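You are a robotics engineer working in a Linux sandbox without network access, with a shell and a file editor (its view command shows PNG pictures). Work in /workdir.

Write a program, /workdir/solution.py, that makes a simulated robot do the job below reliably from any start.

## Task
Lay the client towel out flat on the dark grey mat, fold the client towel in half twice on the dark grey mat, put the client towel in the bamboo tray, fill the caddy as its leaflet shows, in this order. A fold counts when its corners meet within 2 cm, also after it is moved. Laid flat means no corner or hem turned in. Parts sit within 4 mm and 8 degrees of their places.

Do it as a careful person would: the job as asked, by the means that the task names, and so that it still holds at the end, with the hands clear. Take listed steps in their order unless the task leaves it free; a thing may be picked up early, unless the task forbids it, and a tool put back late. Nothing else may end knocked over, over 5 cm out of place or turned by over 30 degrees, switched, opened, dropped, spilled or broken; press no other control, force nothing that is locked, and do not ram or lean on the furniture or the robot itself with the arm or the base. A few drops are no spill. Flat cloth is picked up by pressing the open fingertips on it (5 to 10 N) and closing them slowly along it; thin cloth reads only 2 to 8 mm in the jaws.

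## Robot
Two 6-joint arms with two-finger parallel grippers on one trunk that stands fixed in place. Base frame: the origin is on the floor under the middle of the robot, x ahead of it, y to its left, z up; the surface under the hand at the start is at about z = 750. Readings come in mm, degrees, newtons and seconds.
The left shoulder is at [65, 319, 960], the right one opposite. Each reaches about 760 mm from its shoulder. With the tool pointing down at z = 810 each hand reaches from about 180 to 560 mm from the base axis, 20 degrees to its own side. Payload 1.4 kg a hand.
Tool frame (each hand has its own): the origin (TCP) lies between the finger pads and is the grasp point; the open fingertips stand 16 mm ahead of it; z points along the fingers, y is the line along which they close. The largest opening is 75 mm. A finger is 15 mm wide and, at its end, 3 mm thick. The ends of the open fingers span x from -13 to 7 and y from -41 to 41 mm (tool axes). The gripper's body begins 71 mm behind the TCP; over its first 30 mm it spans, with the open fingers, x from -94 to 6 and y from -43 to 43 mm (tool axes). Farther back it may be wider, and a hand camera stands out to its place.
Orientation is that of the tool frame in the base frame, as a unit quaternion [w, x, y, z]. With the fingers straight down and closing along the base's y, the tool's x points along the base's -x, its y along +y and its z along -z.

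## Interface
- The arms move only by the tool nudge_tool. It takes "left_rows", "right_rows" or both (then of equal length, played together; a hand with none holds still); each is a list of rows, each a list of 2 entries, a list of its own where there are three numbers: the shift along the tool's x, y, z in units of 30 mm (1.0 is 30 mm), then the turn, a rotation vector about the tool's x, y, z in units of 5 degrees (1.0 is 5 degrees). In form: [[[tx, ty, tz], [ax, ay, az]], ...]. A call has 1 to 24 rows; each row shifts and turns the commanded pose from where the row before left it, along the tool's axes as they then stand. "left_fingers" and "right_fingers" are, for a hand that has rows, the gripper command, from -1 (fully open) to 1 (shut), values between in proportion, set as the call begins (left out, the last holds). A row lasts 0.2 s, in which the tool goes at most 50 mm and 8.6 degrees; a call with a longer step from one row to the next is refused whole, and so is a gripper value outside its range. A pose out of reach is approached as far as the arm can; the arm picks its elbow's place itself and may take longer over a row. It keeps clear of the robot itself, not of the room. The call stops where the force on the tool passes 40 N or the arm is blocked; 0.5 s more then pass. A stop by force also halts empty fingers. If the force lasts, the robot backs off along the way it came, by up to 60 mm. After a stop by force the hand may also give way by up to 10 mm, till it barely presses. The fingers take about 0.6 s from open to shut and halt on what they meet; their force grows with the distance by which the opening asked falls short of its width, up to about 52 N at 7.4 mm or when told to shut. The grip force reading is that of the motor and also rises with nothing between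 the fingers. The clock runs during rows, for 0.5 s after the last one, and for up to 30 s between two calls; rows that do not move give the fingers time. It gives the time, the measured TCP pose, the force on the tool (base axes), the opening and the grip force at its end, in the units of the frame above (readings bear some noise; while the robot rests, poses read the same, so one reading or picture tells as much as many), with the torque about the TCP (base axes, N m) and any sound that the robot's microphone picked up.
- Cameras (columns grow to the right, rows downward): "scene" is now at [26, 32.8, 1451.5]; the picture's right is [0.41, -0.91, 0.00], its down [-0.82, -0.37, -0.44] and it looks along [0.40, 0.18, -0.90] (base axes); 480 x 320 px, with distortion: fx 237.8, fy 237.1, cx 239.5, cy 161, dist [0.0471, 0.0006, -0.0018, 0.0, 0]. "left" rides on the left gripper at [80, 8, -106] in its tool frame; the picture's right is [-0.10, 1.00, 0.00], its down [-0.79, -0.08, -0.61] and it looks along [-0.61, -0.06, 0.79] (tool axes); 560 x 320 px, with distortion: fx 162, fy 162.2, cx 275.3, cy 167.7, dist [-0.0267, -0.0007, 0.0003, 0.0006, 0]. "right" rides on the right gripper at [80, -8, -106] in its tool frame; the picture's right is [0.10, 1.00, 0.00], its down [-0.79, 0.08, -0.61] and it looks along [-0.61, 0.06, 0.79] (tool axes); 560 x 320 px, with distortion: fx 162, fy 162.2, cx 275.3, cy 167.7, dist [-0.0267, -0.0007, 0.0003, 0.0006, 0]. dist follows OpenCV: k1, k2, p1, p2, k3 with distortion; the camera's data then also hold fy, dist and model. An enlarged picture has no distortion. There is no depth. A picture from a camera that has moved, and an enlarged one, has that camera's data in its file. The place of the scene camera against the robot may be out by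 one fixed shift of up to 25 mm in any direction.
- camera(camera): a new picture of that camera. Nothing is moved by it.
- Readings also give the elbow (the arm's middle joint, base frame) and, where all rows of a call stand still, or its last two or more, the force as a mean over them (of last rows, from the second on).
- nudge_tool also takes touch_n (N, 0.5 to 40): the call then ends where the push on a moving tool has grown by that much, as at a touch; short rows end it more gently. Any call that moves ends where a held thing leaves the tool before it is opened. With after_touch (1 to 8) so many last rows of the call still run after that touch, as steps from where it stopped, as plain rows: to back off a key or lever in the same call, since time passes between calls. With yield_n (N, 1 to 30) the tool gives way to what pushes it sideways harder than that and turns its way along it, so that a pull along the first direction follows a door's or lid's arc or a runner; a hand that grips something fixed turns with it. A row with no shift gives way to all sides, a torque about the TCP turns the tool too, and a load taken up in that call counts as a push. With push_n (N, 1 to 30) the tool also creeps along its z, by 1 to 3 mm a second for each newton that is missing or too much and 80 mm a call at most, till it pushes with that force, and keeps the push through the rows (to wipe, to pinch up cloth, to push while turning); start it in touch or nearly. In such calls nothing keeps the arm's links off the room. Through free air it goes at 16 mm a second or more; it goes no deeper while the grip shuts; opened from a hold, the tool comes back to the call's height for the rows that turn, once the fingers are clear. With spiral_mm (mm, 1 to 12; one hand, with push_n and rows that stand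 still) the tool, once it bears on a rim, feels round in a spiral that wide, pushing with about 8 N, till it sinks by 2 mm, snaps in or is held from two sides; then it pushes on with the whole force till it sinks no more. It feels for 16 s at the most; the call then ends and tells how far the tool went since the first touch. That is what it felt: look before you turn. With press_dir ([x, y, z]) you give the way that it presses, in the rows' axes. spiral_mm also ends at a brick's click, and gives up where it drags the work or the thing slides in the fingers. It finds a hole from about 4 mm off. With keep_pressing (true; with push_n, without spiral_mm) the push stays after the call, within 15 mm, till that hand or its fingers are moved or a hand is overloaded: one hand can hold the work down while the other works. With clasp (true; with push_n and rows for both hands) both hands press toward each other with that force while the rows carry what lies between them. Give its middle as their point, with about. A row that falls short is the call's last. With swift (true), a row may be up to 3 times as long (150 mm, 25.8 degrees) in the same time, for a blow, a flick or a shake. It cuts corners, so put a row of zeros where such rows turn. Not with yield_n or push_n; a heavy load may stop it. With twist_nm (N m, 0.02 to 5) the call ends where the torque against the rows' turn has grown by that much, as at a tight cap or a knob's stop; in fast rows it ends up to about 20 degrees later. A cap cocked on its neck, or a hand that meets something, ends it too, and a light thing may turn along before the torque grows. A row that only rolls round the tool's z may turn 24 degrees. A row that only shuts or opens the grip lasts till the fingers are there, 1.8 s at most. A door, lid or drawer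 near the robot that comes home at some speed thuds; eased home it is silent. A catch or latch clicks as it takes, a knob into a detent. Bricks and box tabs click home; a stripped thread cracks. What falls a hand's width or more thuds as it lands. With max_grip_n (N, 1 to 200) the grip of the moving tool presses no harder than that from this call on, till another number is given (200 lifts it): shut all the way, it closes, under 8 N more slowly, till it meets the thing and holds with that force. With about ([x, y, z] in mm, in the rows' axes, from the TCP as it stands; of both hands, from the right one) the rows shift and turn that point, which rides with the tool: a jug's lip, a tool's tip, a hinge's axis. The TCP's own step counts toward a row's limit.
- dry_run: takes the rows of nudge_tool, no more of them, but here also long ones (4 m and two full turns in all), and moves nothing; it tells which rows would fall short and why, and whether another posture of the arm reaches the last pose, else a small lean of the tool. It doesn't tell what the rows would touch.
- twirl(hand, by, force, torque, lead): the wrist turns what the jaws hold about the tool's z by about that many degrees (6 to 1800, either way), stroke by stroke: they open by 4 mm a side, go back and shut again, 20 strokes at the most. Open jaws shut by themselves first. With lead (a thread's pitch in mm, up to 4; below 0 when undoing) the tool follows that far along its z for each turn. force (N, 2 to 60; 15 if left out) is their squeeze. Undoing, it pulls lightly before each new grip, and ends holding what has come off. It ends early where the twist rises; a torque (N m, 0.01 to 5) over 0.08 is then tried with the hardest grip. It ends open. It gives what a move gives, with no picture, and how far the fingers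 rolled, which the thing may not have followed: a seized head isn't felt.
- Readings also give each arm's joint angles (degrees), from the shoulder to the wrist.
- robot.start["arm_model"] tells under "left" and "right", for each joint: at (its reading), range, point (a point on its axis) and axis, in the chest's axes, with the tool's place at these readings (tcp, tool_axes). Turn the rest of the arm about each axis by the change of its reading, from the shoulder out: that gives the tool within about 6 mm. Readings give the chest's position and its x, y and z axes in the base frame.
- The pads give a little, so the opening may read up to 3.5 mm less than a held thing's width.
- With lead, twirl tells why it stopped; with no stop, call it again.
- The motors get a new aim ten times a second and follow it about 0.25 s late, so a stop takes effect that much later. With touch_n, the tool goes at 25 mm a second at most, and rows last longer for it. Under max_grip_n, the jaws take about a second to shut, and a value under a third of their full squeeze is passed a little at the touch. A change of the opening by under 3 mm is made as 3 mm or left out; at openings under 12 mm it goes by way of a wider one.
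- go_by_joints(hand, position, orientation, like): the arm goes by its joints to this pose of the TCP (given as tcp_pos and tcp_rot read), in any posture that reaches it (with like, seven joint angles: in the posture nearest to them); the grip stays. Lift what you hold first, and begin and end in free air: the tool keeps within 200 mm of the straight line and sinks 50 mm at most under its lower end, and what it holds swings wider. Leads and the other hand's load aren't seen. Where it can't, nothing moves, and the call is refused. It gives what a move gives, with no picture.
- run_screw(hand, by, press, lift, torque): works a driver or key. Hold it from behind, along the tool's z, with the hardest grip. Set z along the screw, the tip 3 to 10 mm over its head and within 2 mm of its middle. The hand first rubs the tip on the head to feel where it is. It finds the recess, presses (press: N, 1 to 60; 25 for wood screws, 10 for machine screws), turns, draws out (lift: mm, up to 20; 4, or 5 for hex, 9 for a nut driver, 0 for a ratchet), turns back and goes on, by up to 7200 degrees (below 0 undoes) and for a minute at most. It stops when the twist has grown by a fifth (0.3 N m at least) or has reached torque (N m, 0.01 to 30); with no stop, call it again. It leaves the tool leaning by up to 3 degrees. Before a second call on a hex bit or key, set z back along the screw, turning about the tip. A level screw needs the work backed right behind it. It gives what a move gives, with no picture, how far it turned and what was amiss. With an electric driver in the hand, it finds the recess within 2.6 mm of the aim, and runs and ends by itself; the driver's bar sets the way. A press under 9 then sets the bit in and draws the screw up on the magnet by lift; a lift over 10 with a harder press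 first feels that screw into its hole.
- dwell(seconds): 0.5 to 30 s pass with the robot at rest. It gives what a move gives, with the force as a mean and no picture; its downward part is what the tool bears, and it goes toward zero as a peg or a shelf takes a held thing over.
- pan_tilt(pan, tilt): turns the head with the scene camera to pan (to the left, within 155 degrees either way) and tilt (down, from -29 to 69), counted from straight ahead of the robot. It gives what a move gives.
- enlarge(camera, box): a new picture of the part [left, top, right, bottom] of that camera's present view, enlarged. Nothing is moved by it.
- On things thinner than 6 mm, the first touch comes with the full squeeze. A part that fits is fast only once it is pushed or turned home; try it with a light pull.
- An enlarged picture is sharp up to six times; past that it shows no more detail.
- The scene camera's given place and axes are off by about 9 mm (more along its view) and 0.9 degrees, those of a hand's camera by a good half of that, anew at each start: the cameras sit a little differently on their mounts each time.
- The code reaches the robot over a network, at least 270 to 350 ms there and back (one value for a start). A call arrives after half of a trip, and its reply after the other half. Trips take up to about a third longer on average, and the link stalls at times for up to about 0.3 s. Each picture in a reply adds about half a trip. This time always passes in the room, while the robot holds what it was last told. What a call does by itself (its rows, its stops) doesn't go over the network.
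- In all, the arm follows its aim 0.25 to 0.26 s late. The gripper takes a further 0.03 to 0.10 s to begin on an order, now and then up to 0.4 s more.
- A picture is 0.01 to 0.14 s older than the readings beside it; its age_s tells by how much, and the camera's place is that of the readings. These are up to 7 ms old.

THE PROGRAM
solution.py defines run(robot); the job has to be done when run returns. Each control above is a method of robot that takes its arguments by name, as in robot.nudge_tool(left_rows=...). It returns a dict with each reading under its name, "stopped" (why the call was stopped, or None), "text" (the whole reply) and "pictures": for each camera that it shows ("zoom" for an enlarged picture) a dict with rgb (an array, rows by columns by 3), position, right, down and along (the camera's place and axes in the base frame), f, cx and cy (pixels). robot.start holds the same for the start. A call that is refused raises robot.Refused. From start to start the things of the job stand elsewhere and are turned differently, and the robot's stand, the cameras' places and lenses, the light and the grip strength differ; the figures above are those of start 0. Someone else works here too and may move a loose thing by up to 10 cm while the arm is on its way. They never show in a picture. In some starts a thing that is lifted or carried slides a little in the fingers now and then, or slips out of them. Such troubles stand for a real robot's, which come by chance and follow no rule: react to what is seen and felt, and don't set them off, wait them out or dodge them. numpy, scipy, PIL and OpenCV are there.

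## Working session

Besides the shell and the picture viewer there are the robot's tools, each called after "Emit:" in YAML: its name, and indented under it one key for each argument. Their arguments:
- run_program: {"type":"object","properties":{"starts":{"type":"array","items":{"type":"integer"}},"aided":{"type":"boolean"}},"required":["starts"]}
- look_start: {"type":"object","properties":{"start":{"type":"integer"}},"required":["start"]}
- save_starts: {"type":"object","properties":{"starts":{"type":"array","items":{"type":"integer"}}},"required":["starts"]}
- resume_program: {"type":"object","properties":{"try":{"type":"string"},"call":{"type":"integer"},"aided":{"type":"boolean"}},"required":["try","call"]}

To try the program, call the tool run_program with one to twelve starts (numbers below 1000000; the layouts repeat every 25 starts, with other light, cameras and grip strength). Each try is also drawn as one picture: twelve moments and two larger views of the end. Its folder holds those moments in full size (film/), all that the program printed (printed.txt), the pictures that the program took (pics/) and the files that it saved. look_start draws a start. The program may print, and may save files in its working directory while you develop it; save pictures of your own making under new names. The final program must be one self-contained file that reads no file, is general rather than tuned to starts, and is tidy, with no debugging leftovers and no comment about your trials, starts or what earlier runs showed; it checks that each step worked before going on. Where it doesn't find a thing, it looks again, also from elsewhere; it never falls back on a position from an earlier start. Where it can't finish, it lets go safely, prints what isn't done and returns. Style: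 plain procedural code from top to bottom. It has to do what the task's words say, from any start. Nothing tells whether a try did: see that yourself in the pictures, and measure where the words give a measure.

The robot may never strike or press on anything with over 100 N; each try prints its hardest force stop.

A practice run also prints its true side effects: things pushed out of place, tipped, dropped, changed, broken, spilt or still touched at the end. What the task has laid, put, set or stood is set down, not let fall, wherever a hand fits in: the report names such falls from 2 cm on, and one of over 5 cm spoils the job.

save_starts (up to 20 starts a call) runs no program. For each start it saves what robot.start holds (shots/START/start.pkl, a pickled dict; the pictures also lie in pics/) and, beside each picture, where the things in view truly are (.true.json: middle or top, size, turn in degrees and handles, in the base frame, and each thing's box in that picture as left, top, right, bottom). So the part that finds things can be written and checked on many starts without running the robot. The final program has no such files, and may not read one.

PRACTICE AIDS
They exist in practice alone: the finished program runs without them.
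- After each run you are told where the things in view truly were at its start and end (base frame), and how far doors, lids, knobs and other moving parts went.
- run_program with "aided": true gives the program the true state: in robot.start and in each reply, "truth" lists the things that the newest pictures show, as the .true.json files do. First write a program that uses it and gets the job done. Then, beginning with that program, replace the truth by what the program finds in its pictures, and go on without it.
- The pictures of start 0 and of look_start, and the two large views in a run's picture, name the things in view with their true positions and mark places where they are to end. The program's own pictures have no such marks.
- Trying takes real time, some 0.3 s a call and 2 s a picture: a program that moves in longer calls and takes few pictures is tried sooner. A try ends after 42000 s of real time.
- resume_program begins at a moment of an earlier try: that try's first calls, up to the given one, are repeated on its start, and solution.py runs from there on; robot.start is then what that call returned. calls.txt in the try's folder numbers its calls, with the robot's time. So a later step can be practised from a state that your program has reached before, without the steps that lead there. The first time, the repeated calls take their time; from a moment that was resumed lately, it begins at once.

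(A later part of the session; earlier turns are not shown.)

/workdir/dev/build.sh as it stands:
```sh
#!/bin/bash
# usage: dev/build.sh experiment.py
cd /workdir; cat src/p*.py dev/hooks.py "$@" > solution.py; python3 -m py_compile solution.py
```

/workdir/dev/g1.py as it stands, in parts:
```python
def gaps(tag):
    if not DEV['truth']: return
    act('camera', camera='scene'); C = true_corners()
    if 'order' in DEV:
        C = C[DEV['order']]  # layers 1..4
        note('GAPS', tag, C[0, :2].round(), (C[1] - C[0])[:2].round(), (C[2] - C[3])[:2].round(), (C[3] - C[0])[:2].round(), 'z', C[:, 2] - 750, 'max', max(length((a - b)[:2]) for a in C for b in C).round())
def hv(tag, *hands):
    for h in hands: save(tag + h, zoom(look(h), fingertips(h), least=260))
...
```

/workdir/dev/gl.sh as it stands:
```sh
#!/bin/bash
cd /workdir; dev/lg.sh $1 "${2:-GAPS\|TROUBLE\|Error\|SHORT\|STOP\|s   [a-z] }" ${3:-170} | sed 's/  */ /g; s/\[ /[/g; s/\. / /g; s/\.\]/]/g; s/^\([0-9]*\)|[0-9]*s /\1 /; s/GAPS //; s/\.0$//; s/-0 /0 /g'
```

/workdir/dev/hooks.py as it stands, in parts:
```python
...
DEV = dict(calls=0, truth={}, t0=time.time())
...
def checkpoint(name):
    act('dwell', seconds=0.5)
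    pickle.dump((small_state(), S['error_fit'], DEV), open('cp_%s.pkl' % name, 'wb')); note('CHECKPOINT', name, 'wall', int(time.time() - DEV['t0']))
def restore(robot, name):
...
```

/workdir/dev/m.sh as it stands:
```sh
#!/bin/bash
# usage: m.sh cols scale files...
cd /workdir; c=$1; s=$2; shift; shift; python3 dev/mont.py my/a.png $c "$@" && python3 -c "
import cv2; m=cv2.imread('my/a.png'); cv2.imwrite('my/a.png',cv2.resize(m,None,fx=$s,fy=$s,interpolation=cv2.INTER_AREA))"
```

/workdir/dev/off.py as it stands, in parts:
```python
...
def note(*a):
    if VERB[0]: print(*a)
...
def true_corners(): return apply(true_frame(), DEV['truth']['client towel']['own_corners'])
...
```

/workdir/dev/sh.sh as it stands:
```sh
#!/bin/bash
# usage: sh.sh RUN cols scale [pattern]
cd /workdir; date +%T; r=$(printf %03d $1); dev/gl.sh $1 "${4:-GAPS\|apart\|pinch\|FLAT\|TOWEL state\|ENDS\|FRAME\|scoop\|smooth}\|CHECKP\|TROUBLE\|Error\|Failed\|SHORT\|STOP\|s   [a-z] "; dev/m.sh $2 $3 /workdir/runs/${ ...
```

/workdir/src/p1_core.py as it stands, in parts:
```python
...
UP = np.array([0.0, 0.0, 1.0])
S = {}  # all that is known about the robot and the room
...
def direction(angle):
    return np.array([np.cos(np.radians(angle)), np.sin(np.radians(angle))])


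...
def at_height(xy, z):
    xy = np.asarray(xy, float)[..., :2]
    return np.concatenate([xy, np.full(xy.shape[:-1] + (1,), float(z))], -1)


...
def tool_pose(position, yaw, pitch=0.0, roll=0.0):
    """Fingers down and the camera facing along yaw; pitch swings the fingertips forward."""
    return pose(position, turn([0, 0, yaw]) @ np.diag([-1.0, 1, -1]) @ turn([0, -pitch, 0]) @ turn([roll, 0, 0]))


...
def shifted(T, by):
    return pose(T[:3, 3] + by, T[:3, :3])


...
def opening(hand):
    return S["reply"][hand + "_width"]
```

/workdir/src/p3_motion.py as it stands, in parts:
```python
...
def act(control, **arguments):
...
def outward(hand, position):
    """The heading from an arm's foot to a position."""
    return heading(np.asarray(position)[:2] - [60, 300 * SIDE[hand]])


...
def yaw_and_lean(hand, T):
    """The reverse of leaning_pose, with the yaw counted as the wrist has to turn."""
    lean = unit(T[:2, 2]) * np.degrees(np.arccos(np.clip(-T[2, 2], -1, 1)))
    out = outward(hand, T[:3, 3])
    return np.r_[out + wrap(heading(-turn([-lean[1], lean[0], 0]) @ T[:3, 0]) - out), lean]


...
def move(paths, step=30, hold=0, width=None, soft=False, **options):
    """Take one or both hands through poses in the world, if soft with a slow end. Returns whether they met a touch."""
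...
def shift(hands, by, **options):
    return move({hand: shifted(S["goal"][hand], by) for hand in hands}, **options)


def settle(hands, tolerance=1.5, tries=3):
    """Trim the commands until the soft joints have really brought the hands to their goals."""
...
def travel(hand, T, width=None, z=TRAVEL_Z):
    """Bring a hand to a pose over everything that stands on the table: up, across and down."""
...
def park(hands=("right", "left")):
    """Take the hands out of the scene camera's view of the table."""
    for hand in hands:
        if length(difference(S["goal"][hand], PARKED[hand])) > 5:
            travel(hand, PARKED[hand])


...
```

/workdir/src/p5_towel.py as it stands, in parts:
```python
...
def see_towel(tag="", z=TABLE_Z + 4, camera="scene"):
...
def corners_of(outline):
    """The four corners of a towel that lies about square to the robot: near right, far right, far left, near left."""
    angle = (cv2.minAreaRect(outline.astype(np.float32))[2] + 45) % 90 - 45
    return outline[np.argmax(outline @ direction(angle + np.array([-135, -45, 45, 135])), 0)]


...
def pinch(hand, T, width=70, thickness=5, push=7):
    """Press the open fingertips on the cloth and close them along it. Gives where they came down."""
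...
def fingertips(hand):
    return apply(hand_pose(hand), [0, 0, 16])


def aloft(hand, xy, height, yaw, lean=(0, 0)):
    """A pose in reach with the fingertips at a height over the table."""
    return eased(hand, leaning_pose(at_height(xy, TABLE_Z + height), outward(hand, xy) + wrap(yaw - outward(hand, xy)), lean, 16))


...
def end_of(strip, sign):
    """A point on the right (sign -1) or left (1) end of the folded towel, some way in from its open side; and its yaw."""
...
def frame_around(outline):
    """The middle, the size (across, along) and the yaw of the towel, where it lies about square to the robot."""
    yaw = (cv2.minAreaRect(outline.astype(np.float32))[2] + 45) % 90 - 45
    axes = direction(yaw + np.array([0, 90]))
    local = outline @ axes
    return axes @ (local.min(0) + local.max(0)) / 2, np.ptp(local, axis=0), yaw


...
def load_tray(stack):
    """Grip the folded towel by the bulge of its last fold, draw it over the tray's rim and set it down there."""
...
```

View /workdir/my/a.png

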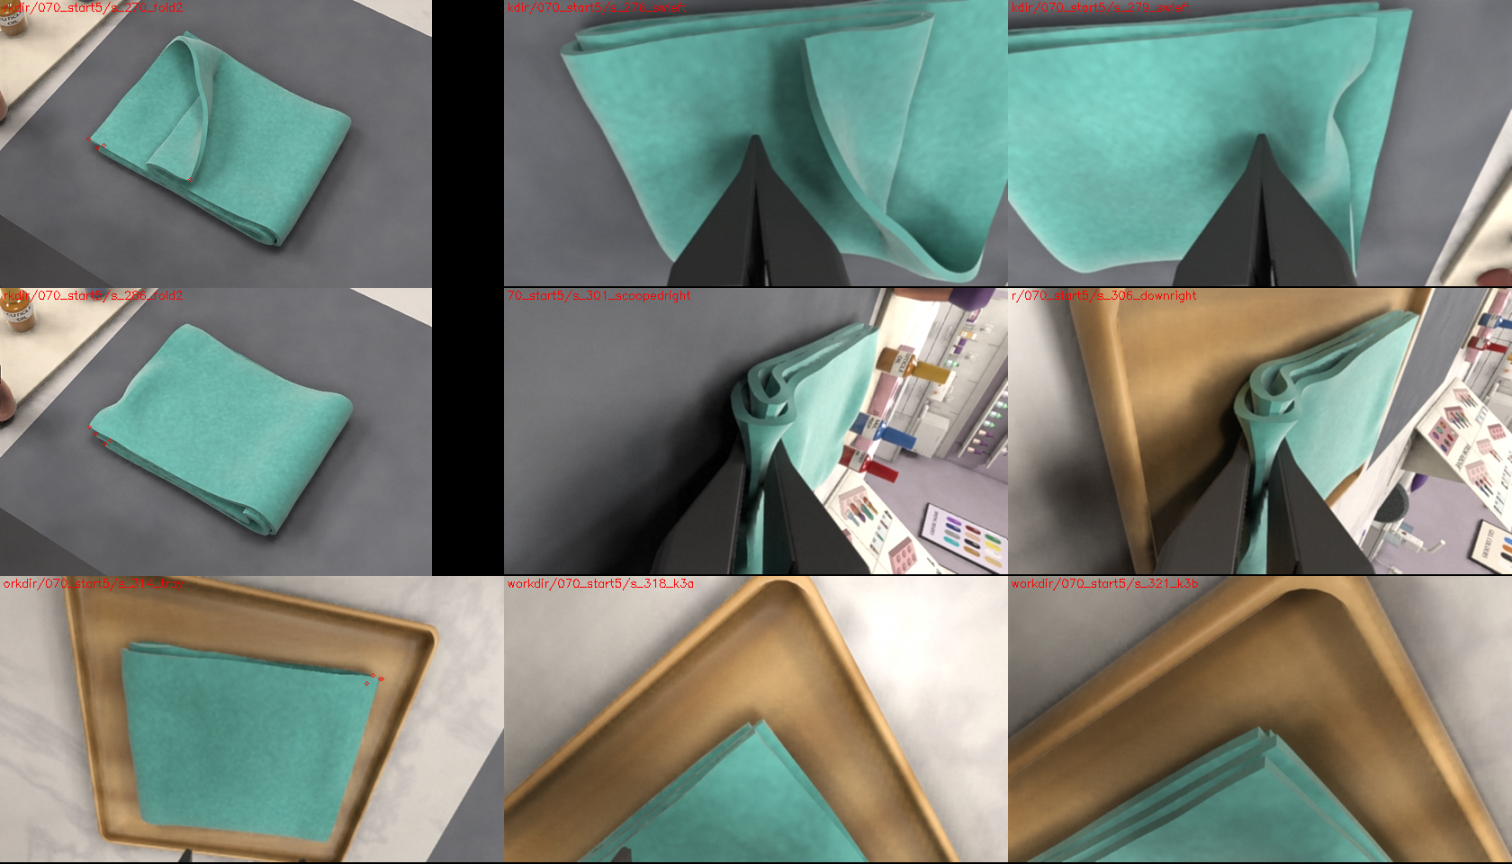

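```bash
cd /workdir && cat > dev/r.py <<'E'
def layers():
    act('camera', camera='scene'); return true_corners()[DEV['order']]
def run(robot):
    restore(robot, 'swept'); DEV['stop'] = robot.start['time'] + 200
    try:
        P = np.array([305., 355]); travel('left', aloft('left', P, 45, 0), width=0)
        C = layers()
        for h, d in ((26, (0, -12)), (23, (0, -12)), (20, (0, -12)), (26, (0, 12)), (23, (0, 12)), (20, (0, 12)), (16, (0, -12)), (16, (0, 12)), (23, (12, 0)), (20, (12, 0)), (20, (-12, 0))):
            move({'left': [aloft('left', P, 36, 0), aloft('left', P, h, 0)]}, soft=True, step=10); settle(['left'], 1.5, 1)
            a = fingertips('left'); f = S['reply']['left_ft_force']
            shift(['left'], at_height(d, 0), step=4); b = fingertips('left')
            shift(['left'], 14 * UP, step=8)
            D = layers(); note('  h', h, d, a[2] - 750, f[2], b - a, (D - C)[:, :2].round().astype(int).tolist()); C = D
        gaps('end'); park(); t = see_towel('fold2', 762)
    except Exception:
        note(traceback.format_exc()[-600:])
E
dev/build.sh dev/g1.py dev/r.py
```

```text
(no output)
```

Emit:
resume_program:
  try: "070_start5"
  call: 287
  aided: true

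```text
start 5: the program ran to its end; ended at 701 s after 57 calls; force stops 0; side effects: towel tray was pushed out of place; picture: runs/071_start5/film.png
truly, at the start (base frame, mm): client towel middle [281.0, 161.0, 780.0], its own corners [[181.0, 144.0, 753.0], [311.0, 174.0, 753.0], [417.0, 168.0, 753.0], [174.0, 161.0, 792.0]], 18% lying open; dark grey mat top [380.0, 250.0, 750.0], turned -90.0 degrees; bamboo tray top [340.0, -19.0, 754.0], turned -80.0 degrees; manicure caddy middle [464.0, 684.0, 770.0], turned 7.0 degrees; base coat bottle middle [264.0, 700.0, 797.0], turned -6.0 degrees; cherry polish bottle middle [479.0, 529.0, 797.0], turned -80.0 degrees; top coat bottle middle [207.0, 574.0, 797.0], turned -41.0 degrees; nail prep bottle middle [428.0, 533.0, 797.0], turned -52.0 degrees; small oil bottle middle [353.0, 568.0, 797.0], turned -30.0 degrees; hand cream tube middle [200.0, 675.0, 800.0], turned 124.0 degrees; nail dusting brush middle [263.0, 515.0, 796.0], turned -93.0 degrees; bamboo tray middle [340.0, -19.0, 760.0], turned -80.0 degrees; caddy board middle [338.0, 603.0, 754.0], turned -94.0 degrees
truly, at the end (base frame, mm): client towel middle [358.0, 332.0, 763.0], its own corners [[294.0, 439.0, 767.0], [298.0, 422.0, 753.0], [291.0, 422.0, 758.0], [293.0, 433.0, 762.0]], 26% lying open; dark grey mat top [380.0, 250.0, 750.0], turned -90.0 degrees; bamboo tray top [381.0, -224.0, 754.0], turned -3.0 degrees; manicure caddy middle [464.0, 684.0, 770.0], turned 7.0 degrees; base coat bottle middle [264.0, 700.0, 797.0], turned -6.0 degrees; cherry polish bottle middle [479.0, 529.0, 797.0], turned -80.0 degrees; top coat bottle middle [207.0, 574.0, 797.0], turned -41.0 degrees; nail prep bottle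 middle [428.0, 533.0, 797.0], turned -52.0 degrees; small oil bottle middle [353.0, 568.0, 797.0], turned -30.0 degrees; hand cream tube middle [200.0, 675.0, 800.0], turned 124.0 degrees; nail dusting brush middle [263.0, 515.0, 796.0], turned -93.0 degrees; bamboo tray middle [381.0, -224.0, 760.0], turned -3.0 degrees; caddy board middle [338.0, 603.0, 754.0], turned -94.0 degrees
```

```bash
cd /workdir && dev/sh.sh 71 3 0.9
```

```text
23:10:14
== runs/071_start5
294 h 26 (0, -12) 27.44 1.8 [-0.8 -12.2 -1.6] [[0, 0], [0, 0], [0, 0], [0, 0]]
299 h 23 (0, -12) 22.88 1.4 [-0.7 -9.6 -1.3] [[-2, -3], [-2, -3], [-2, -3], [-3, -5]]
304 h 20 (0, -12) 19.18 1.7 [0.5 -7.7 -1.2] [[-1, -2], [-1, -2], [-1, -2], [-1, -2]]
308 h 26 (0, 12) 26.72 1.8 [-2.3 12 -1.5] [[0, 0], [0, 0], [0, 0], [0, 0]]
313 h 23 (0, 12) 21.78 1.1 [1.9 9.2 -0.6] [[3, 5], [3, 6], [3, 6], [3, 5]]
318 h 20 (0, 12) 18.18 0.1 [-0.5 8.9 0.1] [[2, 7], [2, 6], [3, 6], [3, 6]]
322 h 16 (0, -12) 17.27 3.7 [0.4 -7.4 -1.6] [[-2, -6], [-1, -6], [-3, -6], [-3, -6]]
327 h 16 (0, 12) 16.15 4.4 [-0.9 9.9 -0.9] [[2, 10], [1, 11], [2, 10], [2, 10]]
331 h 23 (12, 0) 22.86 2.4 [13 -0.1 -0.9] [[0, 0], [0, -1], [0, 0], [0, 0]]
335 h 20 (12, 0) 20.32 1.8 [11.7 0.8 -1.2] [[12, 4], [12, 5], [13, 4], [13, 4]]
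339 h 20 (-12, 0) 20.33 3.0 [-8 0 -1.9] [[-8, -1], [-7, -1], [-8, 0], [-8, 0]]
340 end [278 416] [-7 0] [-1 -6] [-4 17] z [3 8 12 17] max 17
```

```bash
cd /workdir && cat > dev/r.py <<'E'
def tug(corner, yaw, by, width=30, deep=50, side=25):
    way = direction(yaw + 90); spot = corner - deep * way + side * direction(yaw)
    pinch('left', aloft('left', spot, 0, yaw), width, 25, 3); gaps('tug pinched'); hv('t', 'left')
    shift(['left'], 14 * UP, step=7); shift(['left'], at_height(by, 0), step=5); gaps('tug pulled'); hv('t', 'left'); note('  z', fingertips('left'), opening('left'))
    shift(['left'], at_height(width / 2 * way, 0), step=5, width=width, hold=2); gaps('tug open')
    shift(['left'], 30 * UP, step=10); gaps('tug done'); hv('t', 'left')
def run(robot):
    restore(robot, 'stack0'); DEV['stop'] = robot.start['time'] + 330
    try:
        t = see_towel('fold2', 762)
        end, yaw = end_of(t, 1); way = direction(yaw + 90)
        travel('left', aloft('left', end - 135 * way, 45, yaw), width=0)
        move({'left': aloft('left', end - 135 * way, 27, yaw)}, soft=True); settle(['left'], 1.5)
        move({'left': [aloft('left', end - 60 * way, 27, yaw), aloft('left', end - 20 * way, 50, yaw)]}, step=8); gaps('half')
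        tug(corners_of(t['outline'])[3], yaw, 10 * way)
        park(); t = see_towel('fold2', 762); checkpoint('swept')
        load_tray(t); travel('right', tool_pose(at_height(S['tray'], 950), 0)); t = see_towel('tray', 766, 'right'); gaps('tray'); note('FRAME tray', *frame_around(t['outline']), S['tray'])
    except Exception:
        note(traceback.format_exc()[-600:])
E
dev/build.sh dev/g1.py dev/r.py
```

```text
(no output)
```

Emit:
resume_program:
  try: "068_start5"
  call: 268
  aided: true

```text
start 5: the program ran to its end; ended at 687 s after 63 calls; force stops 0; side effects: towel tray was pushed out of place; picture: runs/072_start5/film.png
truly, at the start (base frame, mm): client towel middle [281.0, 161.0, 780.0], its own corners [[181.0, 144.0, 753.0], [311.0, 174.0, 753.0], [417.0, 168.0, 753.0], [174.0, 161.0, 792.0]], 18% lying open; dark grey mat top [380.0, 250.0, 750.0], turned -90.0 degrees; bamboo tray top [340.0, -19.0, 754.0], turned -80.0 degrees; manicure caddy middle [464.0, 684.0, 770.0], turned 7.0 degrees; base coat bottle middle [264.0, 700.0, 797.0], turned -6.0 degrees; cherry polish bottle middle [479.0, 529.0, 797.0], turned -80.0 degrees; top coat bottle middle [207.0, 574.0, 797.0], turned -41.0 degrees; nail prep bottle middle [428.0, 533.0, 797.0], turned -52.0 degrees; small oil bottle middle [353.0, 568.0, 797.0], turned -30.0 degrees; hand cream tube middle [200.0, 675.0, 800.0], turned 124.0 degrees; nail dusting brush middle [263.0, 515.0, 796.0], turned -93.0 degrees; bamboo tray middle [340.0, -19.0, 760.0], turned -80.0 degrees; caddy board middle [338.0, 603.0, 754.0], turned -94.0 degrees
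truly, at the end (base frame, mm): client towel middle [385.0, -213.0, 766.0], its own corners [[309.0, -136.0, 775.0], [318.0, -119.0, 757.0], [311.0, -119.0, 763.0], [314.0, -115.0, 769.0]], 26% lying open; dark grey mat top [380.0, 250.0, 750.0], turned -90.0 degrees; bamboo tray top [381.0, -225.0, 754.0], turned -3.0 degrees; manicure caddy middle [464.0, 684.0, 770.0], turned 7.0 degrees; base coat bottle middle [264.0, 700.0, 797.0], turned -6.0 degrees; cherry polish bottle middle [479.0, 529.0, 797.0], turned -80.0 degrees; top coat bottle middle [207.0, 574.0, 797.0], turned -41.0 degrees; nail prep bottle middle [428.0, 533.0, 797.0], turned -52.0 degrees; small oil bottle middle [353.0, 568.0, 797.0], turned -30.0 degrees; hand cream tube middle [200.0, 675.0, 800.0], turned 124.0 degrees; nail dusting brush middle [263.0, 515.0, 796.0], turned -93.0 degrees; bamboo tray middle [381.0, -225.0, 760.0], turned -3.0 degrees; caddy board middle [338.0, 603.0, 754.0], turned -94.0 degrees
```

```bash
cd /workdir && dev/sh.sh 72 4 0.9
```

```text
23:16:14
== runs/072_start5
275 half [272 398] [-8 0] [3 20] [-9 -9] z [3 9 14 19] max 20
283 pinch left [294.1 359.8 766 ] [2.2 0 0 ] [-0.5 0 18.6] [-0.4 -0.6 18.1] shut [0 -1 16.4] w 3.9
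284 tug pinched [271 395] [-7 -1] [2 28] [-7 -19] z [3 10 17 20] max 28
289 tug pulled [273 401] [-8 0] [3 29] [-9 -18] z [3 9 14 25] max 29
291 z [294.9 367.3 776.7] 3.9
293 tug open [273 401] [-8 0] [2 19] [-8 -8] z [3 8 14 19] max 19
295 tug done [273 401] [-8 0] [3 18] [-9 -7] z [3 9 14 20] max 18
303 CHECKPOINT swept wall 78
314 scoop [293 210] [160 205] 0.0 2.83 w 9.3
315 scooped [277 410] [-8 0] [4 18] [-10 -7] z [3 9 14 20] max 18
323 down [298 -125] [-7 0] [5 20] [-9 -17] z [7 13 19 25] max 21
331 tray [298 -125] [-7 0] [5 21] [-9 -17] z [7 13 19 25] max 22
331 FRAME tray [370.5 -224.1] [158.3 205.8] 0.98 [359.7 -234.4 87.7]
```

View /workdir/my/a.png

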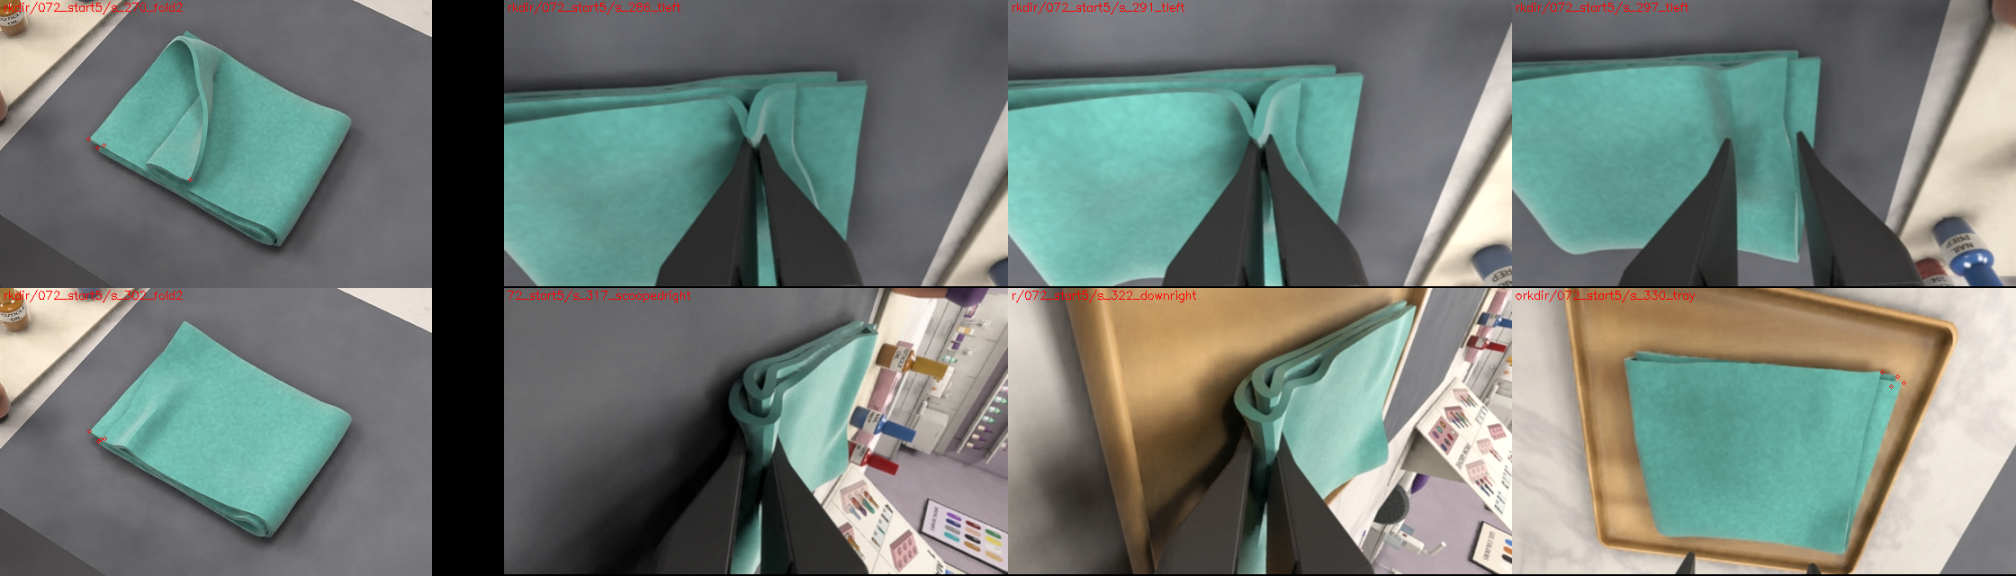

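```bash
cd /workdir && cat > dev/sq.py <<'E'
def squeeze(hand, edge, yaw, out, width, last, push=3):
    T = aloft(hand, edge - width / 2 * out, 0, yaw)
    travel(hand, shifted(T, 60 * UP), width=width, z=820)
    move({hand: shifted(T, 34 * UP)}, soft=True); settle([hand], 1.5)
    move({hand: shifted(T, 0 * UP)}, step=4, touch_n=push)
    down = (-T[2, :3]).tolist()
    shift([hand], 0, hold=3, push_n=push, press_dir=down, keep_pressing=True); gaps('on'); hv('q', hand); note('  z', fingertips(hand), edge, opening(hand))
    shift([hand], 0, hold=4, width=last, push_n=push, press_dir=down); gaps('shut'); hv('q', hand); note('  z', fingertips(hand), opening(hand))
    shift([hand], 30 * UP, step=8); gaps('off'); hv('q', hand)
def layers():
    act('camera', camera='scene'); return true_corners()[DEV['order']]
E
cat > dev/r.py <<'E'
def run(robot):
    restore(robot, 'swept'); DEV['stop'] = robot.start['time'] + 330
    try:
        C = layers(); squeeze('left', C[2, :2] + [20, 3], 0, direction(90), 38, 18)
        C = layers(); squeeze('left', C[2, :2] + [20, -4], 0, direction(90), 24, 12)
    except Exception:
        note(traceback.format_exc()[-600:])
E
dev/build.sh dev/g1.py dev/sq.py dev/r.py
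```

```text
(no output)
```

Emit:
resume_program:
  try: "072_start5"
  call: 303
  aided: true

```text
start 5: the program ran to its end; ended at 658 s after 14 calls; force stops 0; side effects: towel tray was pushed out of place; picture: runs/073_start5/film.png
truly, at the start (base frame, mm): client towel middle [281.0, 161.0, 780.0], its own corners [[181.0, 144.0, 753.0], [311.0, 174.0, 753.0], [417.0, 168.0, 753.0], [174.0, 161.0, 792.0]], 18% lying open; dark grey mat top [380.0, 250.0, 750.0], turned -90.0 degrees; bamboo tray top [340.0, -19.0, 754.0], turned -80.0 degrees; manicure caddy middle [464.0, 684.0, 770.0], turned 7.0 degrees; base coat bottle middle [264.0, 700.0, 797.0], turned -6.0 degrees; cherry polish bottle middle [479.0, 529.0, 797.0], turned -80.0 degrees; top coat bottle middle [207.0, 574.0, 797.0], turned -41.0 degrees; nail prep bottle middle [428.0, 533.0, 797.0], turned -52.0 degrees; small oil bottle middle [353.0, 568.0, 797.0], turned -30.0 degrees; hand cream tube middle [200.0, 675.0, 800.0], turned 124.0 degrees; nail dusting brush middle [263.0, 515.0, 796.0], turned -93.0 degrees; bamboo tray middle [340.0, -19.0, 760.0], turned -80.0 degrees; caddy board middle [338.0, 603.0, 754.0], turned -94.0 degrees
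truly, at the end (base frame, mm): client towel middle [355.0, 321.0, 762.0], its own corners [[284.0, 412.0, 775.0], [293.0, 414.0, 753.0], [286.0, 415.0, 759.0], [290.0, 427.0, 761.0]], 26% lying open; dark grey mat top [380.0, 250.0, 750.0], turned -90.0 degrees; bamboo tray top [381.0, -224.0, 754.0], turned -3.0 degrees; manicure caddy middle [464.0, 684.0, 770.0], turned 7.0 degrees; cherry polish bottle middle [479.0, 529.0, 797.0], turned -80.0 degrees; top coat bottle middle [207.0, 574.0, 797.0], turned -41.0 degrees; nail prep bottle middle [428.0, 533.0, 797.0], turned -52.0 degrees; small oil bottle middle [353.0, 568.0, 797.0], turned -30.0 degrees; hand cream tube middle [200.0, 675.0, 800.0], turned 124.0 degrees; nail dusting brush middle [263.0, 515.0, 796.0], turned -93.0 degrees; caddy board middle [338.0, 603.0, 754.0], turned -94.0 degrees; bamboo tray middle [381.0, -224.0, 760.0], turned -3.0 degrees; caddy leaflet middle [732.0, 526.0, 883.0], turned -91.0 degrees
```

```bash
cd /workdir && dev/sh.sh 73 3 0.8
```

```text
23:19:15
== runs/073_start5
310 on [272 402] [-8 0] [3 18] [-8 -8] z [2 7 11 18] max 18
312 z [287.1 395.7 764.6] [287 415] 37.9
314 shut [273 405] [-8 0] [6 18] [-9 -10] z [2 8 11 25] max 19
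316 z [287.1 393.8 764.6] 18.8
317 STOP stopped in row 4 (left hand): the held thing left the tool; the commanded pose is now the measured one
<run_path>.Failed: a move was stopped: stopped in row 4 (left hand): the held thing left the tool; the commanded pose is now the measured one
```

View /workdir/my/a.png

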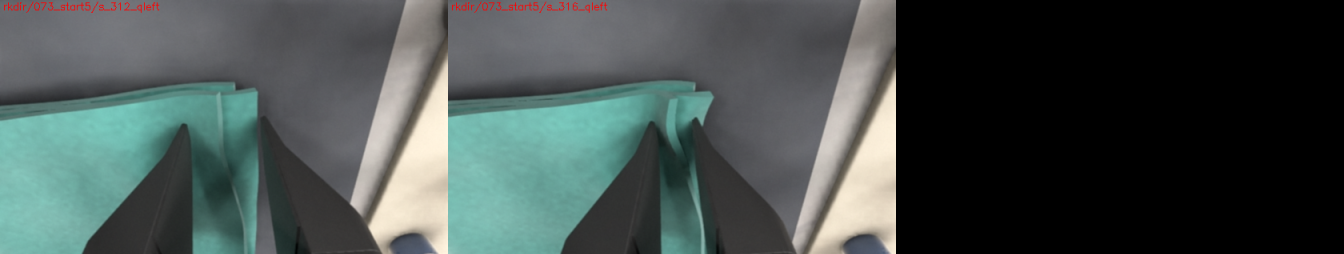

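```bash
cd /workdir && cat >> dev/sq.py <<'E'
def tug(hand, corner, yaw, steps, width=30, deep=50, side=25, turn=0):
    way = direction(yaw + 90); spot = corner - deep * way + side * direction(yaw)
    pinch(hand, aloft(hand, spot, 0, yaw + turn), width, 25, 3); gaps('tug pinched'); hv('t', hand)
    shift([hand], 14 * UP, step=7)
    for by in steps:
        shift([hand], at_height(by * way, 0), step=5); gaps('tug pulled')
    hv('t', hand); note('  z', fingertips(hand), opening(hand))
    shift([hand], at_height(width / 2 * way, 0), step=5, width=width, hold=2)
    shift([hand], 30 * UP, step=10); gaps('tug done'); hv('t', hand)
E
cat > dev/r.py <<'E'
def run(robot):
    restore(robot, 'swept'); DEV['stop'] = robot.start['time'] + 330
    try:
        C = layers(); xy = C[0, :2] + [100, -165]
        T = aloft('right', xy, 0, outward('right', xy)); note('  hold', yaw_and_lean('right', T))
        travel('right', shifted(T, 60 * UP), width=70); move({'right': shifted(T, 0 * UP)}, step=4, touch_n=5)
        shift(['right'], 0, hold=3, push_n=6, press_dir=(-T[2, :3]).tolist(), keep_pressing=True); gaps('held'); note('  z', fingertips('right'))
        tug('left', C[2, :2], 0, (10, 10, 10))
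        shift(['right'], 40 * UP, step=10); gaps('freed')
        park(); t = see_towel('fold2', 762)
        load_tray(t); gaps('tray')
    except Exception:
        note(traceback.format_exc()[-600:])
E
dev/build.sh dev/g1.py dev/sq.py dev/r.py
```

```text
(no output)
```

Emit:
resume_program:
  try: "072_start5"
  call: 303
  aided: true

```text
start 5: the program ran to its end; ended at 747 s after 63 calls; force stops 0; side effects: towel tray was pushed out of place; picture: runs/074_start5/film.png
truly, at the start (base frame, mm): client towel middle [281.0, 161.0, 780.0], its own corners [[181.0, 144.0, 753.0], [311.0, 174.0, 753.0], [417.0, 168.0, 753.0], [174.0, 161.0, 792.0]], 18% lying open; dark grey mat top [380.0, 250.0, 750.0], turned -90.0 degrees; bamboo tray top [340.0, -19.0, 754.0], turned -80.0 degrees; manicure caddy middle [464.0, 684.0, 770.0], turned 7.0 degrees; base coat bottle middle [264.0, 700.0, 797.0], turned -6.0 degrees; cherry polish bottle middle [479.0, 529.0, 797.0], turned -80.0 degrees; top coat bottle middle [207.0, 574.0, 797.0], turned -41.0 degrees; nail prep bottle middle [428.0, 533.0, 797.0], turned -52.0 degrees; small oil bottle middle [353.0, 568.0, 797.0], turned -30.0 degrees; hand cream tube middle [200.0, 675.0, 800.0], turned 124.0 degrees; nail dusting brush middle [263.0, 515.0, 796.0], turned -93.0 degrees; bamboo tray middle [340.0, -19.0, 760.0], turned -80.0 degrees; caddy board middle [338.0, 603.0, 754.0], turned -94.0 degrees
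truly, at the end (base frame, mm): client towel middle [376.0, -221.0, 766.0], its own corners [[303.0, -132.0, 774.0], [311.0, -131.0, 757.0], [303.0, -130.0, 763.0], [306.0, -122.0, 768.0]], 26% lying open; dark grey mat top [380.0, 250.0, 750.0], turned -90.0 degrees; bamboo tray top [381.0, -224.0, 754.0], turned -3.0 degrees; manicure caddy middle [464.0, 684.0, 770.0], turned 7.0 degrees; base coat bottle middle [264.0, 700.0, 797.0], turned -6.0 degrees; cherry polish bottle middle [479.0, 529.0, 797.0], turned -80.0 degrees; top coat bottle middle [207.0, 574.0, 797.0], turned -41.0 degrees; nail prep bottle middle [428.0, 533.0, 797.0], turned -52.0 degrees; small oil bottle middle [353.0, 568.0, 797.0], turned -30.0 degrees; hand cream tube middle [200.0, 675.0, 800.0], turned 124.0 degrees; nail dusting brush middle [263.0, 515.0, 796.0], turned -93.0 degrees; bamboo tray middle [381.0, -224.0, 760.0], turned -3.0 degrees; caddy board middle [338.0, 603.0, 754.0], turned -94.0 degrees
```

```bash
cd /workdir && dev/sh.sh 74 3 0.7; cp my/a.png my/b.png; cat > dev/r.py <<'E'
def run(robot):
    restore(robot, 'swept'); DEV['stop'] = robot.start['time'] + 330
    try:
        t = see_towel('fold2', 762)
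        load_tray(t); gaps('tray'); checkpoint('tray')
        tug('right', layers()[2, :2], 0, (15, 10, 10, 10))
    except Exception:
        note(traceback.format_exc()[-600:])
E
dev/build.sh dev/g1.py dev/sq.py dev/r.py
```

```text
23:26:23
== runs/074_start5
308 held [273 401] [-8 0] [3 18] [-9 -7] z [3 9 14 20] max 18
308 z [367.3 235 792.1]
316 pinch left [292 362 766] [0 0 0] [-1.5 -1.2 20.1] [-1.5 -0.8 19.9] shut [-2.4 -0.4 17 ] w 4
317 tug pinched [273 395] [-8 -1] [-4 21] [-3 -12] z [3 7 14 16] max 21
322 tug pulled [274 401] [-8 0] [-7 20] [1 -10] z [3 8 13 21] max 21
324 tug pulled [274 402] [-8 0] [-9 11] [3 0] z [3 8 13 20] max 14
326 tug pulled [274 402] [-8 0] [-8 1] [2 10] z [3 8 12 18] max 14
328 z [292.6 390.8 779 ] 4
331 tug done [274 402] [-9 0] [-4 -7] [-2 18] z [3 9 14 18] max 19
335 freed [274 402] [-9 0] [-3 -6] [-3 17] z [3 9 14 18] max 18
354 scoop [288.2 222.2] [158.5 200.2] -1.67 2.29 w 9
355 scooped [279 411] [-8 0] [-2 -5] [-4 16] z [3 8 12 18] max 16
363 down [291 -137] [-8 1] [3 10] [-8 -1] z [7 13 19 24] max 10
366 tray [291 -137] [-8 1] [3 10] [-8 -1] z [7 13 18 24] max 10
```

Emit:
resume_program:
  try: "072_start5"
  call: 303
  aided: true

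```text
start 5: the program ran to its end; ended at 722 s after 55 calls; force stops 0; side effects: towel tray was pushed out of place; picture: runs/075_start5/film.png
truly, at the start (base frame, mm): client towel middle [281.0, 161.0, 780.0], its own corners [[181.0, 144.0, 753.0], [311.0, 174.0, 753.0], [417.0, 168.0, 753.0], [174.0, 161.0, 792.0]], 18% lying open; dark grey mat top [380.0, 250.0, 750.0], turned -90.0 degrees; bamboo tray top [340.0, -19.0, 754.0], turned -80.0 degrees; manicure caddy middle [464.0, 684.0, 770.0], turned 7.0 degrees; base coat bottle middle [264.0, 700.0, 797.0], turned -6.0 degrees; cherry polish bottle middle [479.0, 529.0, 797.0], turned -80.0 degrees; top coat bottle middle [207.0, 574.0, 797.0], turned -41.0 degrees; nail prep bottle middle [428.0, 533.0, 797.0], turned -52.0 degrees; small oil bottle middle [353.0, 568.0, 797.0], turned -30.0 degrees; hand cream tube middle [200.0, 675.0, 800.0], turned 124.0 degrees; nail dusting brush middle [263.0, 515.0, 796.0], turned -93.0 degrees; bamboo tray middle [340.0, -19.0, 760.0], turned -80.0 degrees; caddy board middle [338.0, 603.0, 754.0], turned -94.0 degrees
truly, at the end (base frame, mm): client towel middle [386.0, -218.0, 766.0], its own corners [[315.0, -136.0, 775.0], [323.0, -122.0, 757.0], [316.0, -121.0, 763.0], [320.0, -115.0, 769.0]], 26% lying open; dark grey mat top [380.0, 250.0, 750.0], turned -90.0 degrees; bamboo tray top [381.0, -225.0, 754.0], turned -3.0 degrees; manicure caddy middle [464.0, 684.0, 770.0], turned 7.0 degrees; base coat bottle middle [264.0, 700.0, 797.0], turned -6.0 degrees; cherry polish bottle middle [479.0, 529.0, 797.0], turned -80.0 degrees; top coat bottle middle [207.0, 574.0, 797.0], turned -41.0 degrees; nail prep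 bottle middle [428.0, 533.0, 797.0], turned -52.0 degrees; small oil bottle middle [353.0, 568.0, 797.0], turned -30.0 degrees; hand cream tube middle [200.0, 675.0, 800.0], turned 124.0 degrees; nail dusting brush middle [263.0, 515.0, 796.0], turned -93.0 degrees; bamboo tray middle [381.0, -225.0, 760.0], turned -3.0 degrees; caddy board middle [338.0, 603.0, 754.0], turned -94.0 degrees
```

```bash
cd /workdir && dev/sh.sh 75 3 0.7; python3 -c "
import cv2,numpy as np; a,b=cv2.imread('my/b.png'),cv2.imread('my/a.png'); w=min(a.shape[1],b.shape[1]); cv2.imwrite('my/a.png',np.vstack([a[:,:w],b[:,:w]]))"
```

```text
23:30:18
== runs/075_start5
316 scoop [293 210] [160 205] 0.0 2.73 w 10.3
317 scooped [276 409] [-7 0] [4 17] [-9 -6] z [3 9 14 20] max 17
325 down [301 -129] [-7 1] [5 20] [-8 -14] z [7 13 19 25] max 21
328 tray [301 -129] [-7 1] [5 21] [-8 -14] z [7 13 19 25] max 22
329 CHECKPOINT tray wall 120
339 pinch right [323 -172 766] [0 0 0] [-0.4 -1 25.4] [-0.1 -0.9 24.5] shut [0 -0.6 19 ] w 0
340 tug pinched [301 -131] [-7 1] [4 22] [-7 -16] z [7 15 21 28] max 22
345 tug pulled [303 -128] [-7 2] [5 19] [-8 -12] z [7 13 19 26] max 20
347 tug pulled [303 -128] [-7 2] [5 19] [-8 -12] z [7 13 19 25] max 20
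349 tug pulled [303 -128] [-7 2] [5 19] [-8 -12] z [7 13 19 24] max 20
351 tug pulled [303 -128] [-7 2] [5 19] [-8 -12] z [7 13 19 26] max 20
353 z [326.8 -126.3 779.5] 0
356 tug done [303 -128] [-7 1] [5 21] [-8 -14] z [7 13 19 25] max 22
```

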